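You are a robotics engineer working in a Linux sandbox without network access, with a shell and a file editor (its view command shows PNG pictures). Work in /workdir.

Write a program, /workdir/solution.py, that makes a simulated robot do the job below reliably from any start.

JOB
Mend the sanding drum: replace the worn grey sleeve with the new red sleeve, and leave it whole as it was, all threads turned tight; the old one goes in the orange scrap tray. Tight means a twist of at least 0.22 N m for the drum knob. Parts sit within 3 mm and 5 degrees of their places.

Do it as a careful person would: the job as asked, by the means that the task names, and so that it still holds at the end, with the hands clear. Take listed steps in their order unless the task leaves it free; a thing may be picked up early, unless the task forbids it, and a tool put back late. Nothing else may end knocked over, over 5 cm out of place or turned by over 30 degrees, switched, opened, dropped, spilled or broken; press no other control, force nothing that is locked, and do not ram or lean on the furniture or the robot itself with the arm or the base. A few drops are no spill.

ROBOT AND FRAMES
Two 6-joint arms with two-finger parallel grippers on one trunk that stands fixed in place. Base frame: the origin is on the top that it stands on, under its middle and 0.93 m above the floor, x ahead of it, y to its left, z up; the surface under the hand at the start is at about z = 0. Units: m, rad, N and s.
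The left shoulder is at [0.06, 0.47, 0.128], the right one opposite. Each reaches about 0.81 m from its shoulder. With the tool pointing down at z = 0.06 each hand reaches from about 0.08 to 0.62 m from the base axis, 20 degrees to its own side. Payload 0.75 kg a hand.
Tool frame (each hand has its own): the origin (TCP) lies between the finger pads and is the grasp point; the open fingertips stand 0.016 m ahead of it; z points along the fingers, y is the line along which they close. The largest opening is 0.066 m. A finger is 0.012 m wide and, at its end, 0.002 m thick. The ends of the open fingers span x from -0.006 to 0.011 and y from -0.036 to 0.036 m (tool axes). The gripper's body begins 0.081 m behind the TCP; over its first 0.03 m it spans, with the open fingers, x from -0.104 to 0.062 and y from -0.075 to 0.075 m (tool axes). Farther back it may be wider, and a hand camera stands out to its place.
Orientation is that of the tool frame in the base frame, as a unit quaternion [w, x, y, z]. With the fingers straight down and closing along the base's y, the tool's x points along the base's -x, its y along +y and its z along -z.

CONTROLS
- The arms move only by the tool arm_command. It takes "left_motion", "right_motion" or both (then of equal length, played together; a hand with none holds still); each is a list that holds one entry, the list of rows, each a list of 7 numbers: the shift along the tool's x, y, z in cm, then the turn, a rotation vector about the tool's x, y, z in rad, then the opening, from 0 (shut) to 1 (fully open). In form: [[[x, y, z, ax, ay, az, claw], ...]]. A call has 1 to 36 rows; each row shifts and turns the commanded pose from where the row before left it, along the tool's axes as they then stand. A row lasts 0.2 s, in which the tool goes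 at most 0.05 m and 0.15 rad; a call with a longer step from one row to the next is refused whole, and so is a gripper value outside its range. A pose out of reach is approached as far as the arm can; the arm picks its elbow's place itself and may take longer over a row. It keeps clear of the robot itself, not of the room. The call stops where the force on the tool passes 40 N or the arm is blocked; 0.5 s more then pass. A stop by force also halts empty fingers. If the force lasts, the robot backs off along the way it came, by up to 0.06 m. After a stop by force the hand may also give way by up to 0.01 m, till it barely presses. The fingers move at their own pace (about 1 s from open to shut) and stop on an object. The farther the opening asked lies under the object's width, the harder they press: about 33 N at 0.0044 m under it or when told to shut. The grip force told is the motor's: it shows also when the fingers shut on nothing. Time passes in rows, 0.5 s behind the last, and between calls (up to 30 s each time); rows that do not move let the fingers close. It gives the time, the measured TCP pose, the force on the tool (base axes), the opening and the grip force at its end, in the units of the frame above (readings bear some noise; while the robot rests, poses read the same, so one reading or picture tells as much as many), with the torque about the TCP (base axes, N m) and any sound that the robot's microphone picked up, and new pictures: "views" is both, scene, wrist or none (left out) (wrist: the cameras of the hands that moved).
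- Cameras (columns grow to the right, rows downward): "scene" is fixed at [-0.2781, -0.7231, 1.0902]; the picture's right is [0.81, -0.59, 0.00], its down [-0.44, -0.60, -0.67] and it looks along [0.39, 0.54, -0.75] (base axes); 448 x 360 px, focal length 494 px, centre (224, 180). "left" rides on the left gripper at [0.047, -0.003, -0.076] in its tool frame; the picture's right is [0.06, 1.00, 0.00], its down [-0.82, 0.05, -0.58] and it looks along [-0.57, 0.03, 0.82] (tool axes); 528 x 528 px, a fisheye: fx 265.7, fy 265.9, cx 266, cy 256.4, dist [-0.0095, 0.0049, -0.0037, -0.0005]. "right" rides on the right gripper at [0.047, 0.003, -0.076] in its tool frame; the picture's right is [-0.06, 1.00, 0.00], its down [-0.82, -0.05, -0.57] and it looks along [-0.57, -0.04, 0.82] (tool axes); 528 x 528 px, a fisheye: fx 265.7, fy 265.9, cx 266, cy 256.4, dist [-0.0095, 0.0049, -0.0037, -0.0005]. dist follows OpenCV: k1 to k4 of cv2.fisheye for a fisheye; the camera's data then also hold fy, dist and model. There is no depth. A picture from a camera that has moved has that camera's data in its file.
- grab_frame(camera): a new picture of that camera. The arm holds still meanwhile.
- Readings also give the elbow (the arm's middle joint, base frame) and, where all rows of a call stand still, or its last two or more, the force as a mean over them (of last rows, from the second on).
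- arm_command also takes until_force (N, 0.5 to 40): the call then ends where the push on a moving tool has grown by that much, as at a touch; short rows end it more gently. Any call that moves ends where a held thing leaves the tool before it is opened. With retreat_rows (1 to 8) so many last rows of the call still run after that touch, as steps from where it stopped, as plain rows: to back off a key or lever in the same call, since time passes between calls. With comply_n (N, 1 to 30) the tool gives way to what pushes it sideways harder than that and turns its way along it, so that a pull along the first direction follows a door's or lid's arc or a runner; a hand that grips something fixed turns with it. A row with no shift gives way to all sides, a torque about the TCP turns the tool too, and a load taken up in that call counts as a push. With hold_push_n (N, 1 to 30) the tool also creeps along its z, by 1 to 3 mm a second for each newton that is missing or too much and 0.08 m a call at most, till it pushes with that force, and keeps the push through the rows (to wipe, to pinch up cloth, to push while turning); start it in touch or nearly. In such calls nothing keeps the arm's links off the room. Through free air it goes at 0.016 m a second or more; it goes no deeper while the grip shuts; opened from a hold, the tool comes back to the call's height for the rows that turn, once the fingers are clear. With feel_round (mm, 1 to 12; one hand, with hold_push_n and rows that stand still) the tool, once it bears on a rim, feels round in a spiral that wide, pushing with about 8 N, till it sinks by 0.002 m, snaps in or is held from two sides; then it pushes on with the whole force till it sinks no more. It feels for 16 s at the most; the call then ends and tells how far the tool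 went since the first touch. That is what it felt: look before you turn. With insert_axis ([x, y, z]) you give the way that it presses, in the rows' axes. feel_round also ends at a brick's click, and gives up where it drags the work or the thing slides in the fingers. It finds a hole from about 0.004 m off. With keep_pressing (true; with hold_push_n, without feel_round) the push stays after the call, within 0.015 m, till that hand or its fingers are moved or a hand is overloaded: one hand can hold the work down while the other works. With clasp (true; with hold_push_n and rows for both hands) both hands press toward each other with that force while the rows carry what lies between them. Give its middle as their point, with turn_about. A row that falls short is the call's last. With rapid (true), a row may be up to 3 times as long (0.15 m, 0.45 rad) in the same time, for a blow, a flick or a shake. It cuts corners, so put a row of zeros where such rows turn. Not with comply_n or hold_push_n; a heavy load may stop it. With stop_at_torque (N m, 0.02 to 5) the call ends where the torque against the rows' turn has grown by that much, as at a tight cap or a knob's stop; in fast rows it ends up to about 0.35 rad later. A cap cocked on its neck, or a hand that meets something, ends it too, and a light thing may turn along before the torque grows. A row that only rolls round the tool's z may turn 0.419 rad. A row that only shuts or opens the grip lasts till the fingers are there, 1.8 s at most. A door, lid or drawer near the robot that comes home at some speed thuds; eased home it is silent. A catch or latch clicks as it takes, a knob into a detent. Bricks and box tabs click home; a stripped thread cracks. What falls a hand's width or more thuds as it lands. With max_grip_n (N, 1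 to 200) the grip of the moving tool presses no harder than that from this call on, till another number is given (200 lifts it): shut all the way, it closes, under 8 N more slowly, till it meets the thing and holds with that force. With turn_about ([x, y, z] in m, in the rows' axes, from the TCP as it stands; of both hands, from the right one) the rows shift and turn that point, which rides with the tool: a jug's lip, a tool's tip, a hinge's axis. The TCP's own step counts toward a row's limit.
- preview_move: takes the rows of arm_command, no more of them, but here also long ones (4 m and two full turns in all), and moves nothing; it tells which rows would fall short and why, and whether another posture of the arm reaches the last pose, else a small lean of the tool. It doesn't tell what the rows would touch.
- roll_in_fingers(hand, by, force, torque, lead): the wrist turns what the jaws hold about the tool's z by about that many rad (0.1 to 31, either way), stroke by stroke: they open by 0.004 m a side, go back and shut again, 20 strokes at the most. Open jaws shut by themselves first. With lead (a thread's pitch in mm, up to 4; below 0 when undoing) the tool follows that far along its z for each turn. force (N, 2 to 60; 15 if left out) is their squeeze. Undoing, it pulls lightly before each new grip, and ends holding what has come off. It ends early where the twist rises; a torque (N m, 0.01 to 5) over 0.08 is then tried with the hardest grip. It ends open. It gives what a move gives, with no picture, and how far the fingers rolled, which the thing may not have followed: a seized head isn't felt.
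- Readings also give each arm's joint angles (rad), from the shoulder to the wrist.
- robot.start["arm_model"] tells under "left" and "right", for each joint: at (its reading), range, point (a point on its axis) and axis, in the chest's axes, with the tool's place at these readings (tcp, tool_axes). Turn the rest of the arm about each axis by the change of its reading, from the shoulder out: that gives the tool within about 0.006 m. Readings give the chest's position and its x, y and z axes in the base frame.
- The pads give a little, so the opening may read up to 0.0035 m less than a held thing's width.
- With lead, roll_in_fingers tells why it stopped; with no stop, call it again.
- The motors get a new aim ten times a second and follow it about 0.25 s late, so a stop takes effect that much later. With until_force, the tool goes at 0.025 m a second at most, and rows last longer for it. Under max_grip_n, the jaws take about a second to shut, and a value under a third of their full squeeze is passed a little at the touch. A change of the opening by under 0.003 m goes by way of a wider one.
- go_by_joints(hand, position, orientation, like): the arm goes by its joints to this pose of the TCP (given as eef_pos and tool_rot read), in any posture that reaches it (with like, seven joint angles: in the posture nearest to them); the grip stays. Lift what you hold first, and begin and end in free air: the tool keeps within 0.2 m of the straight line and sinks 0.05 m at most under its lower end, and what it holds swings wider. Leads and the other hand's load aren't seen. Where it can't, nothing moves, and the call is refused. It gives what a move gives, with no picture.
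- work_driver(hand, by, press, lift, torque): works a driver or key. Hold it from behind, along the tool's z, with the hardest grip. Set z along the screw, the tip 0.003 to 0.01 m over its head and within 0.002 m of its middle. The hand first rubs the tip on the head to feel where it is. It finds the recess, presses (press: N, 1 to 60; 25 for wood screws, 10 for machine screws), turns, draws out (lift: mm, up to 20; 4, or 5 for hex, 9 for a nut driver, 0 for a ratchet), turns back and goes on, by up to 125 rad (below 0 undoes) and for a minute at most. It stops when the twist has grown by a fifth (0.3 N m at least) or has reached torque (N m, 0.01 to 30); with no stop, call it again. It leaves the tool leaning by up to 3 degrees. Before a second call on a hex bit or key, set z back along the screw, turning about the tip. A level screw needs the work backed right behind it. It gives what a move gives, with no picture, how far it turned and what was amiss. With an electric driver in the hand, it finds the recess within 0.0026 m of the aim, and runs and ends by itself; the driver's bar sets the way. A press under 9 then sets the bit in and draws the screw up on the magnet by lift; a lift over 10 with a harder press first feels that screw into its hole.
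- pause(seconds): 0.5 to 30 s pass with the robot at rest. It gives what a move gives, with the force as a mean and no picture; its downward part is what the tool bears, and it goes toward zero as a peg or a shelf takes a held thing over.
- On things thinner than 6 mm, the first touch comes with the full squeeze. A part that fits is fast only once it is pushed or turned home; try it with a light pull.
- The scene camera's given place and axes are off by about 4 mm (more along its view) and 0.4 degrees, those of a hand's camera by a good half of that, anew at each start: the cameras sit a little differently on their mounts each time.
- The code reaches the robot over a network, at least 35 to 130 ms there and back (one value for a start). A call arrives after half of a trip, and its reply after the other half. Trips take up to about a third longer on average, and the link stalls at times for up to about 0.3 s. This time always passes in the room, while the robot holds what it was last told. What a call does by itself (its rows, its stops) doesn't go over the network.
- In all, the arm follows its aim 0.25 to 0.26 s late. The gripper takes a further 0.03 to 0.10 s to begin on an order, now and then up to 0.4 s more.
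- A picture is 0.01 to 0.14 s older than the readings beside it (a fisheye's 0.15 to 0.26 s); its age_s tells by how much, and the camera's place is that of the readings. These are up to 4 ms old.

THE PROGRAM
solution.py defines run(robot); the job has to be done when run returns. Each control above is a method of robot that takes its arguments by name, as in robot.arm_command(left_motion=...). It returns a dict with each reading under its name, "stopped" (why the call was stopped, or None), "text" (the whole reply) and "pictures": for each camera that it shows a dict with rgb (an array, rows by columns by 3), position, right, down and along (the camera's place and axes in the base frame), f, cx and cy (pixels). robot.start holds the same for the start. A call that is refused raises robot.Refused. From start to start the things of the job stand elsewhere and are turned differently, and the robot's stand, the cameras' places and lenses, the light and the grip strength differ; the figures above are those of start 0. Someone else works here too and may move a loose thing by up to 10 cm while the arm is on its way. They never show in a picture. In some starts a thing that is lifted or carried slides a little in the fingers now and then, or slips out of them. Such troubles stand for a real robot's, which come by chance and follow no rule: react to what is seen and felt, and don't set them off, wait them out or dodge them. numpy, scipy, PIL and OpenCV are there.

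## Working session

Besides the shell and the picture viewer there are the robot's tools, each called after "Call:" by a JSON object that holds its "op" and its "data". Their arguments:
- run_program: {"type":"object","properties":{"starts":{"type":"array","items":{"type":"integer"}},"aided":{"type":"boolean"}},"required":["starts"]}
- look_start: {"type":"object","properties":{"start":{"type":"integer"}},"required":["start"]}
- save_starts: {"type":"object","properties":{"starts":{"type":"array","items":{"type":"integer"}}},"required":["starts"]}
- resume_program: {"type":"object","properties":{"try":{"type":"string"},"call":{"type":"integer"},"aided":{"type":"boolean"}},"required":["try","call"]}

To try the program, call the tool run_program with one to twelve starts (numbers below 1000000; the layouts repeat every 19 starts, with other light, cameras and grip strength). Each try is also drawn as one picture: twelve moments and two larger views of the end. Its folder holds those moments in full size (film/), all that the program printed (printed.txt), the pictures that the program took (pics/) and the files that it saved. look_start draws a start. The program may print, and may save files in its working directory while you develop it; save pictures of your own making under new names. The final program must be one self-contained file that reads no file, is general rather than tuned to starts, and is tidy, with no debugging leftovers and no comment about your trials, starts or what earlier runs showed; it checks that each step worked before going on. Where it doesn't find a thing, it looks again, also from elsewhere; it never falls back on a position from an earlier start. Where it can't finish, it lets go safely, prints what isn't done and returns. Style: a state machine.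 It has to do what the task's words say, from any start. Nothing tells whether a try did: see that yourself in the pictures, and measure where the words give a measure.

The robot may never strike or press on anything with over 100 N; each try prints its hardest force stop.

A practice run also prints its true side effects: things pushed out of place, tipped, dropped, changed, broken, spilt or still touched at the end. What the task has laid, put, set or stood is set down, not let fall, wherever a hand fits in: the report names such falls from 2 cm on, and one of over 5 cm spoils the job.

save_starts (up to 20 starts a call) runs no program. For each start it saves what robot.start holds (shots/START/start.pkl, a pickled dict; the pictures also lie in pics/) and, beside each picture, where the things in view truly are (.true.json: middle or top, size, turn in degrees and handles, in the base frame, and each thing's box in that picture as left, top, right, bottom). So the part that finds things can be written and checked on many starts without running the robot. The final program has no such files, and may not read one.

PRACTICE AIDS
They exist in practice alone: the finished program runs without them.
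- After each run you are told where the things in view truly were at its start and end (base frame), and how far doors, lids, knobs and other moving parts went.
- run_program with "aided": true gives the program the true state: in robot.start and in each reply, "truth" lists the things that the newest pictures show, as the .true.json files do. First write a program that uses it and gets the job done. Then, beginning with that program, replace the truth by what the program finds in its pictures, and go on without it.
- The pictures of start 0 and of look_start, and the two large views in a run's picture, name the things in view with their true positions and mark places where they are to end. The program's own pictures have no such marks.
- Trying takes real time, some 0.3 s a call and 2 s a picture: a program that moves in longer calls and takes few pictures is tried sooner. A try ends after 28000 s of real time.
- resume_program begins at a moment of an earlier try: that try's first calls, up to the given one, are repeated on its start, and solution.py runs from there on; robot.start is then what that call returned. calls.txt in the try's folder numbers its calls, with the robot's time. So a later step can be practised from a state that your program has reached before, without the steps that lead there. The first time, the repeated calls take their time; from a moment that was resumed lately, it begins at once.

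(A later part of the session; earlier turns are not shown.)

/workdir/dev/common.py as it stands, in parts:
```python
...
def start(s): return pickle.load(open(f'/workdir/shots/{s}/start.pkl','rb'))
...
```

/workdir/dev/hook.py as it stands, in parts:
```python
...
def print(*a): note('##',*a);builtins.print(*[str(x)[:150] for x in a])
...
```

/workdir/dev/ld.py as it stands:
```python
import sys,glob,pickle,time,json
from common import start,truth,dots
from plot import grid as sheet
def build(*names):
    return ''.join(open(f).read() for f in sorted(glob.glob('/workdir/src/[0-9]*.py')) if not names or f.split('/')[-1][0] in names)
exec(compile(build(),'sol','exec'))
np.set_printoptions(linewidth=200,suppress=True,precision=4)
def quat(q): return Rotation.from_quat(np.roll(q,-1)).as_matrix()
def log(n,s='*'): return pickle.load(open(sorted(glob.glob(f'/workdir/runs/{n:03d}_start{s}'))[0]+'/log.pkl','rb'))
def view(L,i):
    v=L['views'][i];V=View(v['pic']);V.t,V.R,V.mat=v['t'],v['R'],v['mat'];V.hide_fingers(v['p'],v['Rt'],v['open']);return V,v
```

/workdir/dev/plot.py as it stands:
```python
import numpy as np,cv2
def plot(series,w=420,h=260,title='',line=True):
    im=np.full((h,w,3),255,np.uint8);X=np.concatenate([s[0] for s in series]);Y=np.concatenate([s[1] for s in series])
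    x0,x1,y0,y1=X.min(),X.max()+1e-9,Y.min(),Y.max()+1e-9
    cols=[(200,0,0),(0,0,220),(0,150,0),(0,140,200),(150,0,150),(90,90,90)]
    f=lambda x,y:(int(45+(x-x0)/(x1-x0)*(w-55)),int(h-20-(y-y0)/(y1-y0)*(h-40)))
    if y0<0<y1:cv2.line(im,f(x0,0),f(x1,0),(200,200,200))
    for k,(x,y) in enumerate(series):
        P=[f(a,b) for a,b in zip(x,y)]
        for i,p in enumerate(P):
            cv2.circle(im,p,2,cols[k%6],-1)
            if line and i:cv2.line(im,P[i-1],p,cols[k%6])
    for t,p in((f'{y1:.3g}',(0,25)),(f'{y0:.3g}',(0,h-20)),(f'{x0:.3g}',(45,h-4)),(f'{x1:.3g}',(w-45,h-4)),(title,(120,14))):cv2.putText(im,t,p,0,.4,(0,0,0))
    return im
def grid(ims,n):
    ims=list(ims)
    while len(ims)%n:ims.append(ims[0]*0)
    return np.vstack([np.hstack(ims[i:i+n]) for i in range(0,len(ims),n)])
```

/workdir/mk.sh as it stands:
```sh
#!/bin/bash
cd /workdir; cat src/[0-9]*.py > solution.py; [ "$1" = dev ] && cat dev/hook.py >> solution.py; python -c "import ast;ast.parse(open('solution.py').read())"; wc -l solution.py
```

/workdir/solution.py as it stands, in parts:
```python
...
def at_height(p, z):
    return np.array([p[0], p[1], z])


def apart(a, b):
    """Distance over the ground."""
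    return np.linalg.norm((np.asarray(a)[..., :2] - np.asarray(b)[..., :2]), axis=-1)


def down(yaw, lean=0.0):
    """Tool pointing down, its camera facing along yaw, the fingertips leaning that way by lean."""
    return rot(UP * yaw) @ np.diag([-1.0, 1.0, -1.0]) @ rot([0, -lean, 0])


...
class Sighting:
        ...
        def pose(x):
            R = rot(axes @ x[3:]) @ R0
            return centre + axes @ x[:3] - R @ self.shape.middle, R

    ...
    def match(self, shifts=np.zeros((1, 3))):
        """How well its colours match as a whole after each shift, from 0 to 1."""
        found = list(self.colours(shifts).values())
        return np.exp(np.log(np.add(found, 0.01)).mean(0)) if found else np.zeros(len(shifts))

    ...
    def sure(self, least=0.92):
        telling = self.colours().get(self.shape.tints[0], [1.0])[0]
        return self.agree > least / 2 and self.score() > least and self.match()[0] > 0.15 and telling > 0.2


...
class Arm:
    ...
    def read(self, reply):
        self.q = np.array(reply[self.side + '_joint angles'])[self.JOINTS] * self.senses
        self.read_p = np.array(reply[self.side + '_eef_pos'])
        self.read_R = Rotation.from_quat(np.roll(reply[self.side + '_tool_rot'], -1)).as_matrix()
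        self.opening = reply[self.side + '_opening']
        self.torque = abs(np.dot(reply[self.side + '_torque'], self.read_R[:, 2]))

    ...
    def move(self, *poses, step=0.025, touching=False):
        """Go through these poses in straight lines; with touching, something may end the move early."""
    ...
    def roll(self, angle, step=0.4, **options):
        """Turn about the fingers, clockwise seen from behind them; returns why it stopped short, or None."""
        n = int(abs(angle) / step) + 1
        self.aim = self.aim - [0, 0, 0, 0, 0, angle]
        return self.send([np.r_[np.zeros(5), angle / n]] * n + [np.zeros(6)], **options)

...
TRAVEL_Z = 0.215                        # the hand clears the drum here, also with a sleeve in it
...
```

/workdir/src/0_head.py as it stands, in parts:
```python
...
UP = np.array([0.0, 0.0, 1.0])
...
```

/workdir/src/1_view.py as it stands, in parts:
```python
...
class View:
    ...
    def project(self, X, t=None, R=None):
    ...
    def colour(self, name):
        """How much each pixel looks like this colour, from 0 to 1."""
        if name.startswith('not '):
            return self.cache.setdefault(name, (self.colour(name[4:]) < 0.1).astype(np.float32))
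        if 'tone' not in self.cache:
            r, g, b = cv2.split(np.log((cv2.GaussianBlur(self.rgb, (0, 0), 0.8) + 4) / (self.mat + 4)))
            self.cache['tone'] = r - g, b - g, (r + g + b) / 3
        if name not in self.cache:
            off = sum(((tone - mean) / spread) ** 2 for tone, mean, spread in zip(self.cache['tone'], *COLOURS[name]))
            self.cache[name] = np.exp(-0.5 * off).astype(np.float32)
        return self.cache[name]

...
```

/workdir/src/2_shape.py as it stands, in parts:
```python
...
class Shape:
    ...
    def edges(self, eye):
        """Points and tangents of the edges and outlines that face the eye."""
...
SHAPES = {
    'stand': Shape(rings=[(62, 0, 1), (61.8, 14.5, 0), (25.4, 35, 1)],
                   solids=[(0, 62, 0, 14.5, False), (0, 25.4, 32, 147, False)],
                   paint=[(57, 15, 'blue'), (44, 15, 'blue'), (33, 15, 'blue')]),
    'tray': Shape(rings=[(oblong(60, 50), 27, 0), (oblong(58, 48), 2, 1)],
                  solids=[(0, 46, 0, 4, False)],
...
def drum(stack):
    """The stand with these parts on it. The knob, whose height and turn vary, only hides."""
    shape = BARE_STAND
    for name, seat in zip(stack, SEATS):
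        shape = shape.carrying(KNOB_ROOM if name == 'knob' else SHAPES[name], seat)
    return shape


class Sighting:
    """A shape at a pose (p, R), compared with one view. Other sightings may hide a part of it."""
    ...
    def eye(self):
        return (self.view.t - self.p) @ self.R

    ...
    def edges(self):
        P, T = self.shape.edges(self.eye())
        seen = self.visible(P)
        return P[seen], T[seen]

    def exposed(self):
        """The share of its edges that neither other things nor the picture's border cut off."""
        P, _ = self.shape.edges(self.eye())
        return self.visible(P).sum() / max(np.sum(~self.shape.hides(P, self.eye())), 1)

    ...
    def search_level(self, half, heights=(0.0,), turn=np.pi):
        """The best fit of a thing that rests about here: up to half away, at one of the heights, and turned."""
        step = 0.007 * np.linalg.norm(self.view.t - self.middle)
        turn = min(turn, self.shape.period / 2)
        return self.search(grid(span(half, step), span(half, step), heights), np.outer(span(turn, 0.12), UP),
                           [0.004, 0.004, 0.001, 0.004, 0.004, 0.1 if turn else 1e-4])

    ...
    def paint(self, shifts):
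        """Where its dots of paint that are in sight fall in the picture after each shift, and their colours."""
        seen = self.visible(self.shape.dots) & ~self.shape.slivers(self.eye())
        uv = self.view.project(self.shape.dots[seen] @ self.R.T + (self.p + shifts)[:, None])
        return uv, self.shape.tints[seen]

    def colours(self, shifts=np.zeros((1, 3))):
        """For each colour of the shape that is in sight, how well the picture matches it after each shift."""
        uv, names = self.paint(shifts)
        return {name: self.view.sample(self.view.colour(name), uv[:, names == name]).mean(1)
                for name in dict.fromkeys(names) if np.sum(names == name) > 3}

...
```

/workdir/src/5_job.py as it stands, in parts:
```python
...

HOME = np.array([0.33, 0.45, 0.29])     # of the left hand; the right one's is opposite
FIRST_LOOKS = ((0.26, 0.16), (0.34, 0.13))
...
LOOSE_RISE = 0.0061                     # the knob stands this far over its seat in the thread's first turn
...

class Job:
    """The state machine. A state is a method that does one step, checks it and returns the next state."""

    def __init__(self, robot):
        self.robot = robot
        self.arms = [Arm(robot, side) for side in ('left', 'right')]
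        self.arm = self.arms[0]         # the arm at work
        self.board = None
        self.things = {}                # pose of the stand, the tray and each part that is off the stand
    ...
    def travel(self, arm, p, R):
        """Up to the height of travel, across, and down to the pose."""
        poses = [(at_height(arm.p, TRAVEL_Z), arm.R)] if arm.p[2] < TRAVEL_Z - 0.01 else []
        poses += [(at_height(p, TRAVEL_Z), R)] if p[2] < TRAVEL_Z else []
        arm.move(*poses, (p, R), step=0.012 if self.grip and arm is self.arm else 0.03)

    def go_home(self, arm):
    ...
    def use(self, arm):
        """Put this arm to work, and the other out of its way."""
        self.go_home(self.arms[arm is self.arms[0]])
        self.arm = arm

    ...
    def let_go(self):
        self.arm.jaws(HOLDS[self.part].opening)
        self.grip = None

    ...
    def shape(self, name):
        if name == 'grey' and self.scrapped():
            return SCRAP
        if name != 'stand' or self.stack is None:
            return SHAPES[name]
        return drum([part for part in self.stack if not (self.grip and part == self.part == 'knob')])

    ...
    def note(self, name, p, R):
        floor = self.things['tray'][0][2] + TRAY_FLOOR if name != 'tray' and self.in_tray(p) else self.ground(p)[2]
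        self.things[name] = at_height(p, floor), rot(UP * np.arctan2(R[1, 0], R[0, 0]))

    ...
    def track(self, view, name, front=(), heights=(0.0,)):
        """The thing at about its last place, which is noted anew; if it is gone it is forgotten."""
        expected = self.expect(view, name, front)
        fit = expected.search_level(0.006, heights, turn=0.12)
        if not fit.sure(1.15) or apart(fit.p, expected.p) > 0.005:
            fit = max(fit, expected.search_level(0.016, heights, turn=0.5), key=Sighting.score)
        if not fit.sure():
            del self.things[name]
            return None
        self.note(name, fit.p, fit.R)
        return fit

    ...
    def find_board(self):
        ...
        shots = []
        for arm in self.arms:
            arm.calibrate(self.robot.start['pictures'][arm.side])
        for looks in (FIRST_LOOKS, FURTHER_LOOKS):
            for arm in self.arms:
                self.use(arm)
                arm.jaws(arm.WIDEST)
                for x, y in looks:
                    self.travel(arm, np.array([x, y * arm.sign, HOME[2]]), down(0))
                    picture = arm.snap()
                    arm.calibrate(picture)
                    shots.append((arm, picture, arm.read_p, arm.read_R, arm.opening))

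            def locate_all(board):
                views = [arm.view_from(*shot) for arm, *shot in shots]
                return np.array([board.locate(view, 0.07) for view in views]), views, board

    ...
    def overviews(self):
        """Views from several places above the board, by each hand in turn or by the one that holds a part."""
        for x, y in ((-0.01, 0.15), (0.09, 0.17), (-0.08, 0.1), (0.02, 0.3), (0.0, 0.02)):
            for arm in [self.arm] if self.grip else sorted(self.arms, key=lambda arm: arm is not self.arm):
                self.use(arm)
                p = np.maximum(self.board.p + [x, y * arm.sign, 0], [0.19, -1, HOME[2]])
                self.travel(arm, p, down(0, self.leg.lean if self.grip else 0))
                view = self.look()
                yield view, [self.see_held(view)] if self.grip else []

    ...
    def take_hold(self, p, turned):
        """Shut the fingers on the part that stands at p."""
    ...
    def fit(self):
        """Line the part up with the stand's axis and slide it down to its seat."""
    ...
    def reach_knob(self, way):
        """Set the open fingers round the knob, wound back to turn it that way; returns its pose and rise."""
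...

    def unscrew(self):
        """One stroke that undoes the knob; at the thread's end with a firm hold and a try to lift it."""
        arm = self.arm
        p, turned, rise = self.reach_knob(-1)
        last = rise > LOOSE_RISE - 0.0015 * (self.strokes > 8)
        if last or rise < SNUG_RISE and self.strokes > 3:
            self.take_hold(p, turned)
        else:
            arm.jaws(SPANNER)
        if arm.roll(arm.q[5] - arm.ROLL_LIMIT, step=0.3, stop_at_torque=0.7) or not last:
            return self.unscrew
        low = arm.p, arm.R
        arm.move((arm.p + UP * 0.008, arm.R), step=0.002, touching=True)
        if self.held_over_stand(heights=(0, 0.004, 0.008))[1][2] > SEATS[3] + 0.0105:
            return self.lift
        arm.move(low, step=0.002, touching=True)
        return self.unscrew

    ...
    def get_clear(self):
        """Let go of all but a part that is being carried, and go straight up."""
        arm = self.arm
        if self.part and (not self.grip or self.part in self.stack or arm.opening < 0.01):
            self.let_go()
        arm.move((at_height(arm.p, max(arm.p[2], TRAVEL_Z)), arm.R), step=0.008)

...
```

View /workdir/dev/z.png

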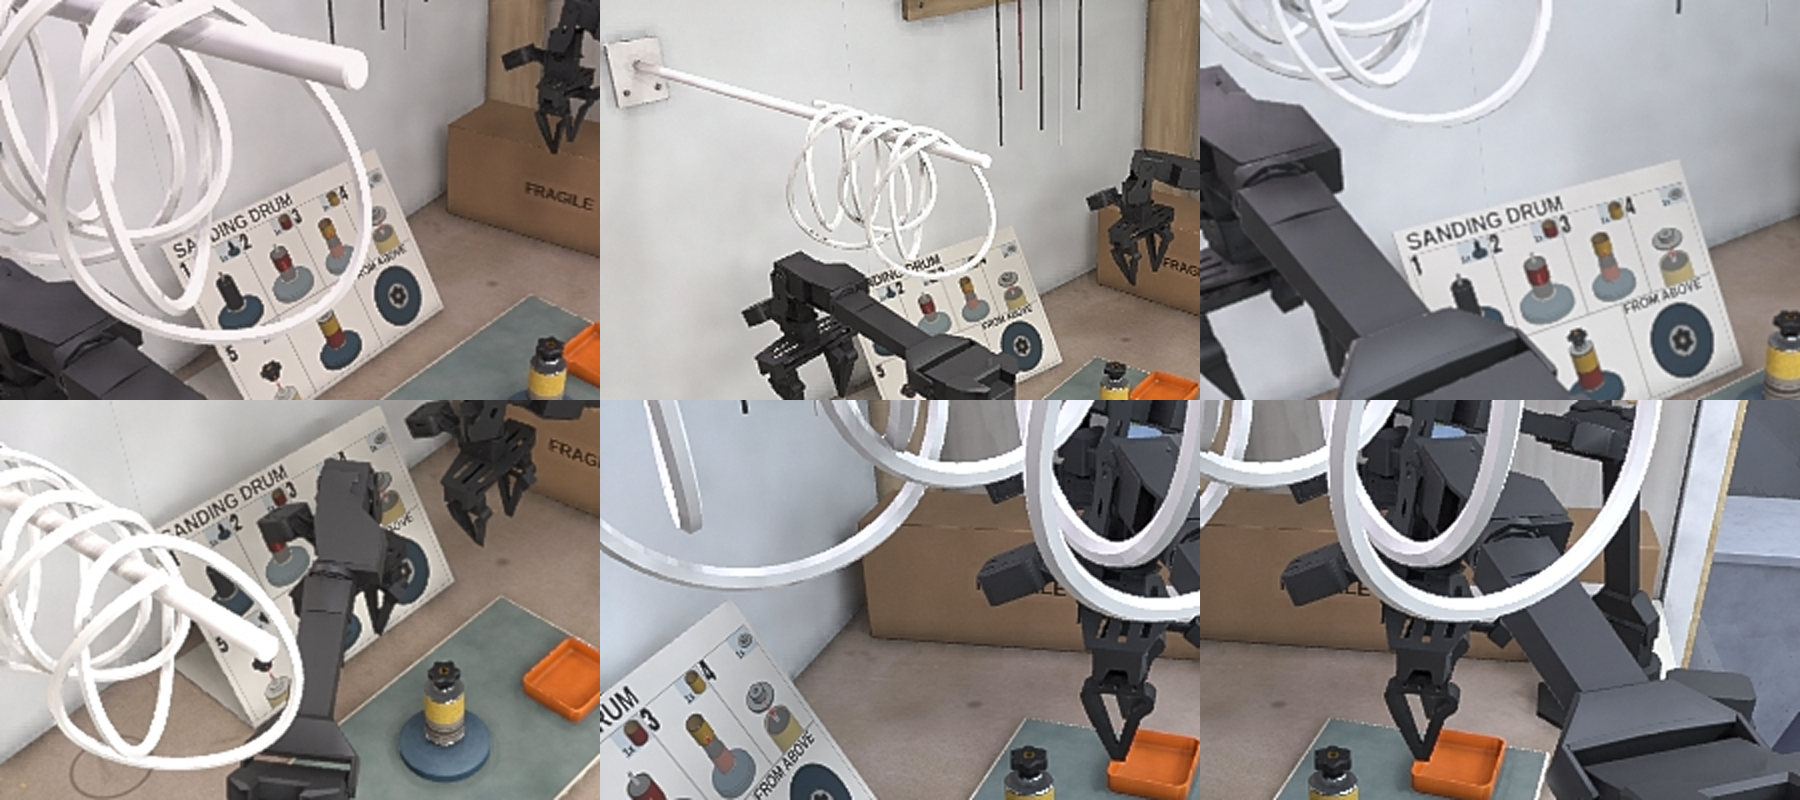

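```bash
cd /workdir && python - <<'E'
import numpy as np,pickle
obs={1:((100,169),(0.34,-.68)),6:((120,61),(.34,-.73)),14:((95,222),(.29,-.73))}
def ray(s,uv):
    c=pickle.load(open(f'shots/{s}/start.pkl','rb'))['pictures']['scene']
    d=np.array(c['along'])+np.array(c['right'])*(uv[0]-c['cx'])/c['f']+np.array(c['down'])*(uv[1]-c['cy'])/c['f']
    return np.array(c['position']),d/np.linalg.norm(d)
A=np.zeros((3,3));b=np.zeros(3)
for s,(uv,box) in obs.items():
    o,d=ray(s,uv);o=o+[.34-box[0],-.73-box[1],0];M=np.eye(3)-np.outer(d,d);A+=M;b+=M@o
X=np.linalg.solve(A,b);print(X)
for s,uv in ((3,(167.5,138)),(2,(273,107))):
    o,d=ray(s,uv);print(s,o+d*(X[2]-o[2])/d[2])
E
```

```text
[0.17080237 0.40524275 0.53555858]
3 [0.17000079 0.43109651 0.53555858]
2 [0.22667644 0.46821024 0.53555858]
```

```bash
cd /workdir/runs && sed -n '197,203p;264,270p;332,342p' 018_start10/log.txt | cut -c1-220; echo; sed -n '162,169p' 018_start11/log.txt | cut -c1-220; echo; sed -n '195,201p' 018_start15/log.txt | cut -c1-220; for s in 9 10 11 13 14 15 16; do echo "--- $s"; awk '/^== /{st=$2} /sight stand/{match($0,/T\[[^]]*\] [-0-9.]*/);t=substr($0,RSTART,RLENGTH); if(t!=o){print st,t,r,j}; o=t} /rise/{r=$NF} /jaws/{j=$2}' 018_start$s/log.txt | tr '\n' ';'; echo; grep -A30 "^== tighten" 018_start$s/log.txt | grep "roll 0\." | awk '{printf "%s ",$6}'; echo; done
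```

```text
      jaws 0.066 0.0662 p [327.9, 454.0, 296.4]
  [40] t321 l n 116 p [311.6, 153.2, 211.3] ax [0.6 0.5] yaw 2 off [2.3, -0.1, -1.0] [ 4.6 -0.1 -3.3] o 0.0662 F [-5.0, 5.1, -2.2] elb 1.438
      sight stand 0.83 {'blue': 0.75, 'black': 0.64} x1.00 [256.0, 18.4, 10.9] tilt 0 err [0.6, -0.7, -0.6] T[0.257, 0.018, 0.079] -87.0 tilt 0
      sight red 0.84 {'tan': 0.7} x1.00 [307.2, 154.2, 10.3] tilt 0 err [2.0, -0.3, -0.7] T[0.308, 0.153, 0.03] -76.0 tilt 0
      sight knob None
## Trouble in fetch: the knob is not where it was
== recover red t=321 real=551
== fetch yellow t=381 real=650
      jaws 0.066 0.0659 p [255.9, 18.0, 217.3]
  [51] t386 l n 170 p [369.6, 233.0, 218.8] ax [-1.3 -1. ] yaw -1 off [1.9, 0.5, 0.3] [ 4.4  0.  -3.3] o 0.0659 F [7.2, -5.9, 3.0] elb 1.482
      sight yellow 0.77 {'tan': 0.7} x1.00 [365.7, 228.9, 11.1] tilt 0 err [2.0, -1.1, 0.1] T[0.367, 0.228, 0.03] -87.0 tilt 0
      sight knob None
## Trouble in fetch: the knob is not where it was
== recover yellow t=386 real=657
      sight stand 0.73 {'blue': 0.76, 'black': 0.02, 'red': 0.45} x0.84 [252.7, 19.3, 12.5] tilt 0 err [-2.3, 0.5, 1.0] T[0.257, 0.018, 0.079] -87.0 tilt 0
      offset [-0.9, 0.7, 113.5]
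  [63] t456 l n 165 p [254.4, 20.9, 159.3] ax [ 0.7 -1.3] yaw 0 off [0.7, -2.4, -3.9] [ 4.7 -0.4 -3.4] o 0.0502 F [6.2, -10.8, 2.7] elb 1.152
      held yellow 0.90 {'yellow': 0.69, 'tan': 0.72} x0.83 [253.5, 20.5, 119.9] tilt 0 err [-0.7, 1.4, -0.1] T[0.256, 0.018, 0.139] -86.0 tilt 0 in tool [1.3, 0.5, 39.3]
      sight stand 0.86 {'blue': 0.77, 'black': 0.02, 'red': 0.66} x0.83 [254.8, 20.6, 9.5] tilt 0 err [-0.4, 1.3, -2.0] T[0.257, 0.018, 0.079] -87.0 tilt 0
      offset [-1.2, 0.0, 110.4]
  [64] t459 l n 170 p [254.7, 19.3, 168.2] ax [ 0.7 -0.8] yaw 0 off [1.5, -2.4, -3.4] [ 4.7 -0.3 -3.2] o 0.0502 F [1.0, -1.4, 2.5] elb 1.11
      held yellow 0.95 {'yellow': 0.76, 'tan': 0.77} x0.83 [253.8, 19.3, 128.8] tilt 0 err [-0.4, 1.1, 0.8] T[0.256, 0.017, 0.147] -86.0 tilt 0 in tool [1.3, 0.5, 39.4]
      sight stand None
## Trouble in fit: the stand is not where it was
== recover yellow t=459 real=777

  [34] t276 l n 73 p [292.7, 0.8, 172.6] ax [-0.5  0.4] yaw 0 off [2.9, -0.7, 3.6] [-0.3 -1.6 -1. ] o 0.0498 F [-7.1, 13.9, -5.6] elb 0.778
      held yellow 0.97 {'yellow': 0.77, 'tan': 0.78} x0.81 [289.6, 1.1, 136.7] tilt 1 err [0.2, 0.2, 0.7] T[0.287, 0.001, 0.155] -74.0 tilt 1 in tool [2.8, 0.0, 36.0]
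== deliver yellow t=276 real=472
  [35] t283 l n 142 p [400.3, 196.5, 208.5] ax [-0.3 -0. ] yaw 0 off [2.1, -1.5, 3.1] [-0.2 -1.4 -1. ] o 0.0498 F [8.7, -7.1, 3.5] elb 1.274
      held yellow 0.95 {'yellow': 0.81, 'tan': 0.7} x0.81 [397.4, 196.5, 172.5] tilt 0 err [0.7, -1.2, 0.5] T[0.396, 0.197, 0.191] -74.0 tilt 0 in tool [2.7, 0.0, 36.0]
      sight washer None
## Trouble in deliver: the washer is not where it was
== recover yellow t=283 real=484

      jaws 0.066 0.0661 p [324.6, 452.2, 292.8]
  [40] t317 l n 140 p [328.6, 194.8, 209.5] ax [-0.4  0.9] yaw 0 off [-2.2, 3.2, 4.2] [-0.7 -0.5 -2.4] o 0.0661 F [-5.0, 5.5, -4.2] elb 1.51
      sight stand 0.69 {'blue': 0.76, 'black': 0.63} x1.00 [288.1, 32.4, 10.2] tilt 0 err [0.7, -0.4, -1.3] T[0.284, 0.027, 0.079] -74.0 tilt 0
      sight red 0.58 {'tan': 0.7} x1.00 [324.4, 193.6, 9.9] tilt 0 err [1.3, -0.6, -1.1] T[0.321, 0.188, 0.03] -46.0 tilt 0
      sight knob None
## Trouble in fetch: the knob is not where it was
== recover red t=317 real=563
--- 9
survey T[0.282, -0.033, 0.079] -87.0 -1.6 0.066;unscrew T[0.282, -0.033, 0.079] -86.0 6.3 0;fit T[0.282, -0.033, 0.079] -87.0 6.3 0;screw T[0.28, -0.033, 0.079] -85.0 3.5 0.056;screw T[0.284, -0.034, 0.079] -90.0 0.7 0.056;inspect T[0.284, -0.036, 0.079] -93.0 -1.0 0.056;
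0.28 0.24 0.32 0.37 0.38 0.41 0.5 0.49 
--- 10
survey T[0.257, 0.017, 0.079] -87.0 -2.4 0.066;unscrew T[0.257, 0.018, 0.079] -87.0 4.6 0.056;fit  6.7 0;deliver T[0.257, 0.018, 0.079] -87.0 6.7 0;tighten T[0.258, 0.02, 0.079] -122.0 0.3 0.056;inspect T[0.258, 0.019, 0.079] -122.0 -0.2 0.056;
0.33 0.39 0.36 0.37 0.5 0.5 0.56 
--- 11
survey T[0.289, -0.001, 0.079] -73.0 -0.3 0.066;deliver T[0.288, -0.002, 0.079] -73.0 6.4 0;screw T[0.288, -0.002, 0.079] -72.0 6.4 0.056;screw T[0.288, -0.002, 0.079] -73.0 5.6 0.056;screw T[0.288, -0.001, 0.079] -73.0 1.3 0.056;screw T[0.284, -0.002, 0.079] -79.0 0.7 0.056;tighten T[0.285, -0.006, 0.079] -96.0 -0.5 0.056;inspect T[0.285, -0.007, 0.079] -99.0 -0.9 0.056;
0.27 0.3 0.37 0.44 0.45 0.5 0.58 
--- 13
survey T[0.34, -0.064, 0.079] -90.0 -1.6 0.066;screw T[0.34, -0.065, 0.079] -91.0 2.4 0.056;tighten T[0.339, -0.067, 0.079] -96.0 -0.5 0.056;inspect T[0.341, -0.069, 0.079] -99.0 -1.1 0.056;
0.32 0.31 0.3 0.46 0.42 0.45 0.5 
--- 14
survey T[0.264, -0.058, 0.079] -112.0 -0.7 0.066;unscrew T[0.263, -0.058, 0.079] -111.0 2.5 0.056;screw T[0.263, -0.057, 0.079] -112.0 1.8 0.056;screw T[0.263, -0.059, 0.079] -114.0 0.8 0.056;
0.29 0.28 0.32 0.38 0.39 0.43 0.48 
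--- 15
survey T[0.283, 0.025, 0.079] -77.0 -1.0 0.066;unscrew T[0.284, 0.027, 0.079] -75.0 0.3 0.056;unscrew T[0.284, 0.027, 0.079] -74.0 2.3 0.056;fit T[0.284, 0.028, 0.079] -74.0 6.6 0;screw T[0.283, 0.029, 0.079] -77.0 6.6 0.056;screw T[0.282, 0.029, 0.079] -78.0 3.5 0.056;screw T[0.281, 0.03, 0.079] -80.0 0.6 0.056;tighten T[0.279, 0.031, 0.079] -82.0 -0.8 0.056;inspect T[0.278, 0.031, 0.079] -83.0 -0.9 0.056;
0.27 0.32 0.36 0.33 0.41 0.42 0.51 0.54 
--- 16
survey T[0.371, 0.067, 0.079] -86.0 -1.2 0.066;unscrew T[0.371, 0.068, 0.079] -86.0 2.5 0.056;screw T[0.371, 0.068, 0.079] -87.0 1.3 0.056;screw T[0.372, 0.068, 0.079] -135.0 0.6 0.056;inspect T[0.369, 0.066, 0.079] -139.0 -1.0 0.056;
0.32 0.35 0.29 0.35 0.43 0.38 0.43 0.48 
```

```bash
cd /workdir/runs && sed -n '432,476p' 018_start16/log.txt | cut -c1-200; echo; sed -n '504,536p' 018_start10/log.txt | cut -c1-200
```

```text
== screw knob t=609 real=1045
      jaws 0.056 0.0565 p [370.3, 69.6, 167.1]
  [91] t610 l n 177 p [370.2, 69.4, 167.5] ax [ 0.1 -0.2] yaw 140 off [3.0, -3.0, 0.5] [ 3.6 -0.9 -0.8] o 0.0565 F [4.6, -7.0, 1.3] elb 0.983
      sight stand 0.85 {'blue': 0.7, 'yellow': 0.81, 'steel': 0.37} x1.00 [369.5, 69.4, 12.2] tilt 0 err [0.0, -0.2, 0.7] T[0.371, 0.068, 0.079] -86.0 tilt 0
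      on knob 0.97 {'black': 0.63, 'brass': 0.57} x1.00 [368.9, 69.5, 136.7] tilt 1 err [-0.7, 0.1, -0.8] T[0.371, 0.068, 0.149] 25.0 tilt 0 rise 1.7
      roll -5.38 j6 2.416 T 0.02 o 0.0565 p [369.5, 68.8, 168.3]
  [92] t615 l n 164 p [369.7, 69.3, 167.9] ax [-0.  -0.1] yaw 87 off [2.7, -2.5, 0.1] [ 3.6 -0.8 -1. ] o 0.0565 F [7.4, -9.4, 4.2] elb 0.981
      sight stand 0.85 {'blue': 0.65, 'yellow': 0.73, 'steel': 0.4} x1.00 [370.4, 69.9, 10.2] tilt 0 err [1.0, 0.2, -1.3] T[0.371, 0.068, 0.079] -86.0 tilt 0
      on knob 0.96 {'black': 0.75, 'brass': 0.77} x1.00 [370.5, 70.1, 136.3] tilt 0 err [0.7, 0.8, -1.2] T[0.371, 0.068, 0.149] 25.0 tilt 0 rise 1.3
      jaws 0.0362 0.0369 p [370.8, 68.6, 165.5]
      roll 5.32 j6 -2.939 T 0.04 o 0.04 p [369.8, 69.7, 163.9]
== screw knob t=623 real=1069
      jaws 0.056 0.0557 p [371.4, 69.2, 163.8]
  [93] t625 l n 175 p [371.2, 68.9, 163.9] ax [ 0.  -0.1] yaw 140 off [2.8, -2.9, 0.2] [ 3.5 -1.  -0.9] o 0.0557 F [-2.1, 2.9, -0.4] elb 0.984
      sight stand 0.88 {'blue': 0.67, 'red': 0.71, 'yellow': 0.84, 'steel': 0.33} x1.00 [370.1, 69.3, 12.2] tilt 0 err [0.5, 0.2, 0.7] T[0.371, 0.068, 0.079] -87.0 tilt 0
      on knob 0.95 {'black': 0.63, 'brass': 0.58} x1.00 [369.5, 69.6, 135.8] tilt 1 err [-0.1, 0.2, -0.7] T[0.371, 0.068, 0.148] 110.0 tilt 0 rise 0.8
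      roll -5.38 j6 2.426 T 0.05 o 0.0557 p [372.4, 69.1, 163.2]
  [94] t629 l n 162 p [371.9, 69.1, 163.3] ax [ 0.3 -0. ] yaw 87 off [2.5, -3.3, 0.3] [ 3.8 -1.  -1.1] o 0.0557 F [-1.1, 2.3, 0.4] elb 0.984
      sight stand 0.87 {'blue': 0.66, 'red': 0.68, 'yellow': 0.72, 'steel': 0.4} x1.00 [370.6, 69.8, 10.7] tilt 0 err [0.7, 0.7, -0.8] T[0.371, 0.068, 0.079] -87.0 tilt 0
      on knob 0.95 {'black': 0.77, 'brass': 0.74} x1.00 [370.3, 70.1, 135.6] tilt 0 err [0.5, 0.7, -0.9] T[0.371, 0.068, 0.148] 110.0 tilt 0 rise 0.6
      jaws 0 0.0345 p [369.7, 69.9, 164.8]
      roll 5.76 j6 -2.943 T 0.08 o 0.0345 p [369.6, 69.7, 163.9]
== screw knob t=640 real=1097
      jaws 0.056 0.0563 p [370.6, 69.1, 166.6]
  [95] t641 l n 177 p [370.9, 68.6, 167.0] ax [ 0.2 -0.3] yaw 140 off [3.1, -3.3, 0.7] [ 3.6 -1.  -0.8] o 0.0563 F [-1.6, 1.2, -3.6] elb 0.979
      sight stand 0.81 {'blue': 0.7, 'yellow': 0.84, 'steel': 0.3} x1.00 [370.7, 69.3, 11.9] tilt 0 err [-0.2, -0.1, 0.4] T[0.372, 0.068, 0.079] -135.0 tilt 0
      on knob 0.96 {'black': 0.64, 'brass': 0.56} x1.00 [369.5, 69.2, 134.9] tilt 1 err [-1.1, -0.2, -0.6] T[0.372, 0.068, 0.147] 141.0 tilt 0 rise -0.1
      roll -5.38 j6 2.426 T 0.01 o 0.0563 p [369.9, 69.4, 162.8]
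  [96] t647 l n 160 p [370.0, 70.0, 162.1] ax [-0.2  0.2] yaw 87 off [2.7, -2.9, -0.0] [ 3.7 -0.9 -1. ] o 0.0563 F [-4.7, 5.6, -1.8] elb 0.991
      sight stand 0.91 {'blue': 0.64, 'yellow': 0.77, 'steel': 0.32} x1.00 [370.9, 69.7, 10.9] tilt 0 err [0.2, 0.3, -0.6] T[0.372, 0.068, 0.079] -135.0 tilt 0
      on knob 0.96 {'black': 0.79, 'brass': 0.77} x1.00 [370.6, 69.8, 134.6] tilt 0 err [-0.2, 0.5, -0.9] T[0.372, 0.068, 0.147] 141.0 tilt 0 rise -0.4
      jaws 0 0.0343 p [370.5, 69.3, 163.7]
   STOP stopped in row 10 (left hand): the torque grew by the amount asked; the commanded pose is now the measured one [1.1, 0.3, 1.5] 0.23
      roll 5.25 j6 -0.269 T 0.23 o 0.0343 p [371.0, 68.3, 163.3]
== tighten knob t=654 real=1119
      jaws 0.056 0.0564 p [371.1, 68.3, 163.4]
  [97] t656 l n 174 p [371.3, 69.7, 163.9] ax [ 0.  -0.5] yaw -66 off [1.8, -1.9, 0.5] [ 3.5 -1.4 -0.7] o 0.0564 F [-0.6, 0.4, 0.0] elb 0.976
      sight stand 0.94 {'blue': 0.8, 'red': 0.67, 'yellow': 0.81, 'steel': 0.63} x1.00 [370.8, 69.2, 11.9] tilt 0 err [0.4, 0.3, 0.4] T[0.372, 0.068, 0.079] -135.0 tilt 0
      on knob 0.96 {'black': 0.86, 'brass': 0.74} x1.00 [371.4, 69.2, 134.5] tilt 0 err [0.6, -0.1, -0.0] T[0.372, 0.068, 0.146] -5.0 tilt 0 rise -0.5
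      roll -2.68 j6 2.431 T 0.02 o 0.0564 p [371.4, 69.4, 164.0]
  [98] t658 l n 162 p [371.0, 68.7, 163.6] ax [-0.1 -0.1] yaw 88 off [2.0, -2.6, 0.1] [ 3.8 -1.  -1. ] o 0.0564 F [-1.1, 1.5, -1.0] elb 0.974
      sight stand 0.90 {'blue': 0.65, 'red': 0.65, 'yellow': 0.78, 'steel': 0.39} x1.00 [371.0, 70.3, 10.6] tilt 0 err [0.2, 1.0, -0.9] T[0.372, 0.068, 0.079] -135.0 tilt 0
      on knob 0.95 {'black': 0.78, 'brass': 0.77} x1.00 [370.6, 70.6, 134.0] tilt 0 err [-0.2, 1.2, -0.5] T[0.372, 0.068, 0.146] -5.0 tilt 0 rise -1.0
      jaws 0 0.0343 p [370.4, 69.9, 164.5]
      roll 0.25 j6 2.656 T 0.32 o 0.0343 p [370.3, 69.9, 164.4]

      roll 5.78 j6 -2.944 T 0.04 o 0.04 p [255.7, 19.0, 169.8]
== screw knob t=651 real=1101
      jaws 0.056 0.0564 p [255.7, 19.0, 170.1]
  [98] t652 l n 174 p [255.9, 18.8, 170.0] ax [ 0.3 -0.4] yaw 123 off [3.0, -1.4, -3.4] [ 4.6  0.  -3.3] o 0.0564 F [2.6, -6.3, -0.2] elb 1.101
      sight stand 0.89 {'blue': 0.64, 'yellow': 0.63, 'steel': 0.45} x1.00 [255.4, 20.0, 11.0] tilt 0 err [0.2, 1.3, -0.5] T[0.257, 0.018, 0.079] -87.0 tilt 0
      on knob 0.97 {'black': 0.88, 'brass': 0.83} x1.00 [255.0, 20.0, 136.1] tilt 0 err [-0.1, 0.8, -0.4] T[0.257, 0.018, 0.148] -147.0 tilt 0 rise 1.1
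      roll -5.38 j6 2.419 T 0.04 o 0.0564 p [255.0, 21.4, 165.0]
  [99] t658 l n 172 p [255.0, 21.9, 164.9] ax [-0.3 -0.1] yaw 71 off [2.5, -1.2, -3.5] [ 4.5  0.  -3.5] o 0.0564 F [1.6, -3.3, -1.0] elb 1.122
      sight stand 0.92 {'blue': 0.61, 'red': 0.69, 'yellow': 0.72, 'steel': 0.6} x1.00 [255.6, 20.2, 11.2] tilt 1 err [0.6, 1.6, -0.3] T[0.257, 0.018, 0.079] -87.0 tilt 0
      on knob 0.95 {'black': 0.91, 'brass': 0.82} x1.00 [255.9, 20.6, 136.3] tilt 0 err [0.6, 1.3, -0.2] T[0.257, 0.018, 0.148] -147.0 tilt 0 rise 1.3
      jaws 0.0362 0.0363 p [256.1, 20.8, 165.9]
      roll 5.74 j6 -2.943 T 0.06 o 0.04 p [255.1, 20.6, 165.2]
== screw knob t=671 real=1130
      jaws 0.056 0.0562 p [256.4, 19.3, 164.8]
  [100] t672 l n 167 p [256.6, 18.9, 165.2] ax [ 0.1 -0.2] yaw 124 off [3.0, -1.1, -3.1] [ 4.5 -0.1 -3.3] o 0.0562 F [1.1, -3.3, 2.5] elb 1.11
      sight stand 0.89 {'blue': 0.64, 'red': 0.62, 'yellow': 0.61, 'steel': 0.43} x1.00 [255.5, 20.4, 11.0] tilt 0 err [0.4, 1.4, -0.5] T[0.257, 0.018, 0.079] -87.0 tilt 0
      on knob 0.98 {'black': 0.86, 'brass': 0.83} x1.00 [255.3, 20.0, 135.3] tilt 0 err [0.2, 0.8, -0.2] T[0.257, 0.018, 0.147] -84.0 tilt 0 rise 0.3
      roll -5.37 j6 2.417 T 0.07 o 0.0562 p [258.5, 19.7, 165.0]
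  [101] t676 l n 168 p [258.3, 20.1, 165.3] ax [ 0.2 -0.1] yaw 71 off [2.6, -1.2, -2.8] [ 4.5 -0.  -3.4] o 0.0562 F [1.3, -3.5, 3.1] elb 1.108
      sight stand 0.89 {'blue': 0.61, 'red': 0.72, 'yellow': 0.71, 'steel': 0.61} x1.00 [255.6, 20.3, 11.5] tilt 0 err [0.7, 1.5, 0.0] T[0.257, 0.018, 0.079] -87.0 tilt 0
      on knob 0.97 {'black': 0.9, 'brass': 0.82} x1.00 [255.9, 20.5, 135.3] tilt 0 err [0.7, 1.3, -0.2] T[0.257, 0.018, 0.147] -84.0 tilt 0 rise 0.3
      jaws 0 0.0344 p [256.0, 20.0, 165.2]
   STOP stopped in row 15 (left hand): the torque grew by the amount asked; the commanded pose is now the measured one [-2.2, 5.8, 0.1] 0.27
      roll 5.8 j6 -1.213 T 0.27 o 0.0344 p [256.4, 21.2, 164.6]
== tighten knob t=687 real=1154
      jaws 0.056 0.0563 p [256.5, 21.5, 164.6]
  [102] t688 l n 157 p [256.6, 20.2, 163.7] ax [-0.1  0.4] yaw -136 off [3.8, -1.6, -3.7] [ 4.5  0.1 -3.4] o 0.0563 F [1.2, -2.5, 1.2] elb 1.115
      sight stand 0.89 {'blue': 0.61, 'yellow': 0.86, 'steel': 0.41} x1.00 [256.6, 20.2, 11.0] tilt 0 err [0.6, -0.9, -0.5] T[0.258, 0.02, 0.079] -122.0 tilt 0
      on knob 0.96 {'black': 0.94, 'brass': 0.83} x1.00 [256.4, 19.6, 134.4] tilt 0 err [0.2, -1.6, -0.1] T[0.258, 0.02, 0.146] 43.0 tilt 0 rise -0.6
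      roll -3.62 j6 2.428 T 0.0 o 0.0563 p [256.2, 20.3, 162.9]
  [103] t692 l n 169 p [256.8, 21.8, 163.5] ax [-0.2  0.4] yaw 71 off [2.7, -0.4, -3.1] [ 4.6  0.  -3.4] o 0.0563 F [-0.8, 1.6, -0.1] elb 1.117
      sight stand 0.91 {'blue': 0.62, 'red': 0.74, 'yellow': 0.74, 'steel': 0.58} x1.00 [257.0, 21.6, 11.6] tilt 1 err [1.2, 0.9, 0.1] T[0.258, 0.02, 0.079] -122.0 tilt 0
      on knob 0.98 {'black': 0.91, 'brass': 0.81} x1.00 [257.3, 21.9, 134.8] tilt 0 err [1.0, 0.7, 0.3] T[0.258, 0.02, 0.146] 43.0 tilt 0 rise -0.2
```

```bash
cd /workdir/dev && cat > m5.py <<'E'
from ld import *
ims=[]
for r,s,i,name in eval(sys.argv[1]):
    L=log(r,s);V,v=view(L,i)
    p,R=v['things'][name]
    front=[Sighting(V,SHAPES[v['part']],v['p']+v['Rt']@v['grip'][0],v['Rt']@v['grip'][1])] if v['grip'] else []
    st=Sighting(V,drum(v['stack']),*v['things']['stand'],front)
    e=st if name=='stand' else Sighting(V,SHAPES[name],p,R,front+[st])
    f=e.search_level(0.006,(0,),turn=.12)
    print(s,i,'eye',e.eye(),'agree',f.agree,f.colours(),f.exposed(),(f.p-p)*1000)
    im=V.rgb[...,::-1].astype(np.uint8).copy();uv=V.project(p+UP*.02);x,y=uv.astype(int)
    k=4 if name!='stand' else 1.6;w=int(440/k);x0,y0=max(x-w//2,0),max(y-w//2,0)
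    im=cv2.resize(im[y0:y0+w,x0:x0+w],None,fx=k,fy=k,interpolation=cv2.INTER_CUBIC)
    P,T=f.edges()
    for u in V.project(P@f.R.T+f.p):cv2.circle(im,tuple(((u-[x0,y0]+.5)*k).astype(int)),1,(0,255,0),-1)
    for u in f.paint(np.zeros((1,3)))[0][0]:cv2.circle(im,tuple(((u-[x0,y0]+.5)*k).astype(int)),1,(255,0,255),-1)
    ims.append(cv2.copyMakeBorder(im,0,440-im.shape[0],0,440-im.shape[1],0))
cv2.imwrite('z.png',sheet(ims,min(len(ims),4)))
E
python m5.py "[(18,10,40,'knob'),(18,10,51,'knob'),(18,10,64,'stand'),(18,11,35,'washer'),(18,15,40,'knob')]"
```

```text
10 40 eye [-0.036   0.0596  0.274 ] agree 0.9495798319327731 {np.str_('black'): array([0.2372], dtype=float32), np.str_('brass'): array([0.0605], dtype=float32)} 1.0 [ 0.3259 -0.7623 -0.0968]
10 51 eye [0.0955 0.0253 0.2831] agree 0.9186046511627907 {np.str_('black'): array([0.2141], dtype=float32), np.str_('brass'): array([0.0589], dtype=float32)} 0.7478260869565218 [-0.5306 -1.3829 -0.1831]
10 64 eye [-0.0492 -0.0038  0.2309] agree 0.7217741935483871 {np.str_('blue'): array([0.7816], dtype=float32), np.str_('black'): array([0.0822], dtype=float32)} 0.8985507246376812 [-2.0529 -1.166   2.0138]
11 35 eye [ 0.0583 -0.0076  0.2698] agree 0.7938931297709924 {np.str_('steel'): array([0.1548], dtype=float32)} 1.0 [-1.6418  0.0427 -1.9237]
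15 40 eye [-0.0415  0.0065  0.2751] agree 0.8666666666666667 {np.str_('black'): array([0.3158], dtype=float32), np.str_('brass'): array([0.0552], dtype=float32)} 1.0 [-0.0471 -0.9726 -0.1827]
```

View /workdir/dev/z.png

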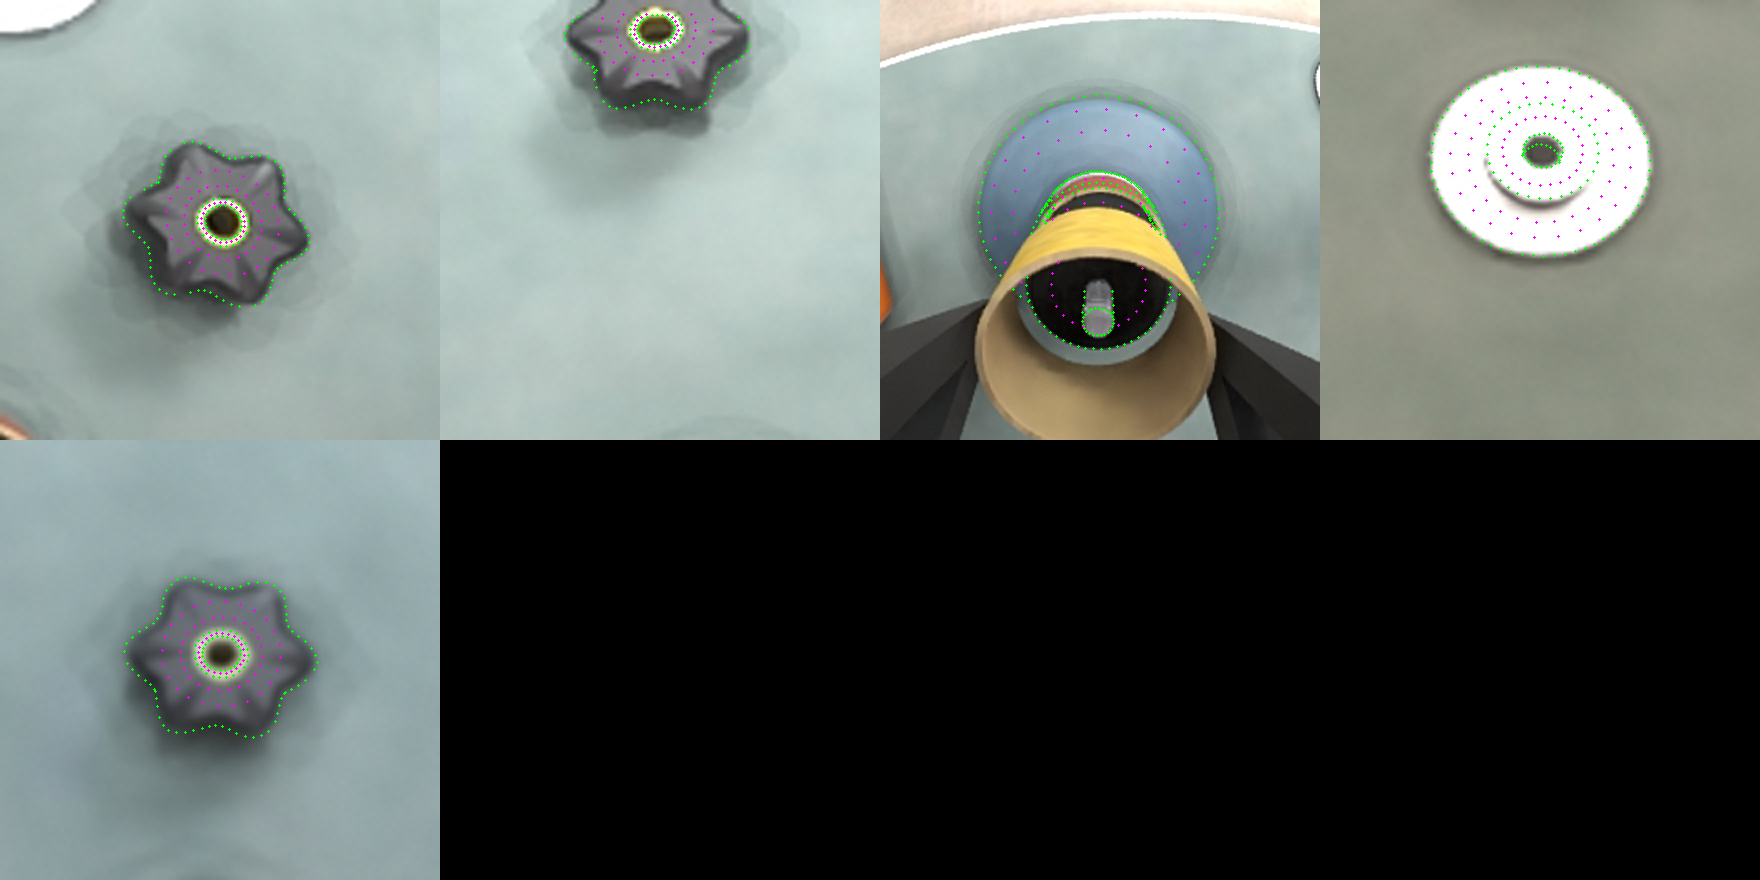

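```bash
cd /workdir && python - <<'E'
def sub(f,a,b,n=1):
    s=open(f).read();assert s.count(a)>=1,(f,a);open(f,'w').write(s.replace(a,b) if n==0 else s.replace(a,b,n))
sub('src/1_view.py',"""            self.cache[name] = np.exp(-0.5 * off).astype(np.float32)
""","""            glare = 0.6 * (self.rgb.min(2) > 235) * (name in ('steel', 'brass'))
            self.cache[name] = np.maximum(np.exp(-0.5 * off), glare).astype(np.float32)
""")
J='src/5_job.py'
sub(J,"""        if not fit.sure():
            del self.things[name]""","""        unmoved = fit.agree > 0.68 and fit.match()[0] > 0.05 and apart(fit.p, expected.p) < 0.005
        if not (unmoved or fit.sure()):
            del self.things[name]""")
sub(J,"""        \"\"\"Up to the height of travel, across, and down to the pose.\"\"\"
        poses = [(at_height(arm.p, TRAVEL_Z), arm.R)] if arm.p[2] < TRAVEL_Z - 0.01 else []
        poses += [(at_height(p, TRAVEL_Z), R)] if p[2] < TRAVEL_Z else []
        arm.move(*poses, (p, R), step=0.012 if self.grip and arm is self.arm else 0.03)
""","""        \"\"\"To a height that is clear above and below, across, and on to the pose.\"\"\"
        top = min(headroom(arm.p), headroom(p))
        poses = [(at_height(q, np.clip(q[2], TRAVEL_Z, top)), S) for q, S in ((arm.p, arm.R), (p, R))
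                 if not TRAVEL_Z - 0.01 < q[2] < top + 0.01]
        arm.move(*poses, (p, R), step=0.012 if self.grip and arm is self.arm else 0.03)
""")
sub(J,"HOME = np.array([0.33, 0.45, 0.29]) ","HOME = np.array([0.33, 0.45, 0.23]) ")
sub(J,"""class Job:""","""def headroom(p):
    \"\"\"How high the hand may go here: things hang from the wall over the sides of the bench.\"\"\"
    return 0.29 if abs(p[1]) < 0.26 else 0.24


class Job:""")
sub(J,"self.travel(arm, np.array([x, y * arm.sign, HOME[2]]), down(0))","self.travel(arm, np.array([x, y * arm.sign, headroom((x, y))]), down(0))")
sub(J,"""                p = np.maximum(self.board.p + [x, y * arm.sign, 0], [0.19, -1, HOME[2]])
                self.travel(arm, p, down(0, self.leg.lean if self.grip else 0))""","""                p = max(self.board.p[0] + x, 0.19), self.board.p[1] + y * arm.sign
                self.travel(arm, at_height(p, headroom(p)), down(0, self.leg.lean if self.grip else 0))""")
sub(J,"arm.move((at_height(arm.p, max(arm.p[2], TRAVEL_Z)), arm.R), step=0.008)","arm.move((at_height(arm.p, TRAVEL_Z), arm.R), step=0.008)")
sub(J,"""            else:
                self.take_hold(p, turned)
            if rise > LOOSE_RISE:
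                arm.move((arm.p - UP * 0.002, arm.R), step=0.002, touching=True)
""","""            else:
                self.bear_down(p, turned)
""")
sub(J,"""        self.take_hold(p, turned)
        arm.move((arm.p - UP * 0.002, arm.R), step=0.002, touching=True)     # presses the stand onto the mat
""","""        self.bear_down(p, turned)
""")
sub(J,"""    def unscrew(self):""","""    def bear_down(self, p, turned):
        \"\"\"Hold the knob firmly and lean on it a little, so that the thread takes and the stand stays put.\"\"\"
        self.take_hold(p, turned)
        self.arm.move((self.arm.p - UP * 0.0025, self.arm.R), step=0.002, touching=True)

    def unscrew(self):""")
E
cat > dev/brk.py <<'E'

# ---- breakaway test
def _brk(J,label):
    arm=J.arm;p,turned,rise=J.reach_knob(-1);J.bear_down(p,turned);T=[]
    for k in range(14):
        arm.roll(-0.08,step=0.06);T.append(round(arm.torque,2))
    note('## BREAK',label,T);J.let_go()
_un=Job.unscrew
def unscrew(self):
    if not getattr(self,'tested',0):self.tested=1;_brk(self,'before')
    return _un(self)
Job.unscrew=unscrew
_fin=Job.finish
def finish(self):
    self.part='knob';self.use(self.leg.arm);self.strokes=0;_brk(self,'after');return _fin(self)
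Job.finish=finish
E
./mk.sh dev; cat dev/brk.py >> solution.py
```

```text
1586 solution.py
```

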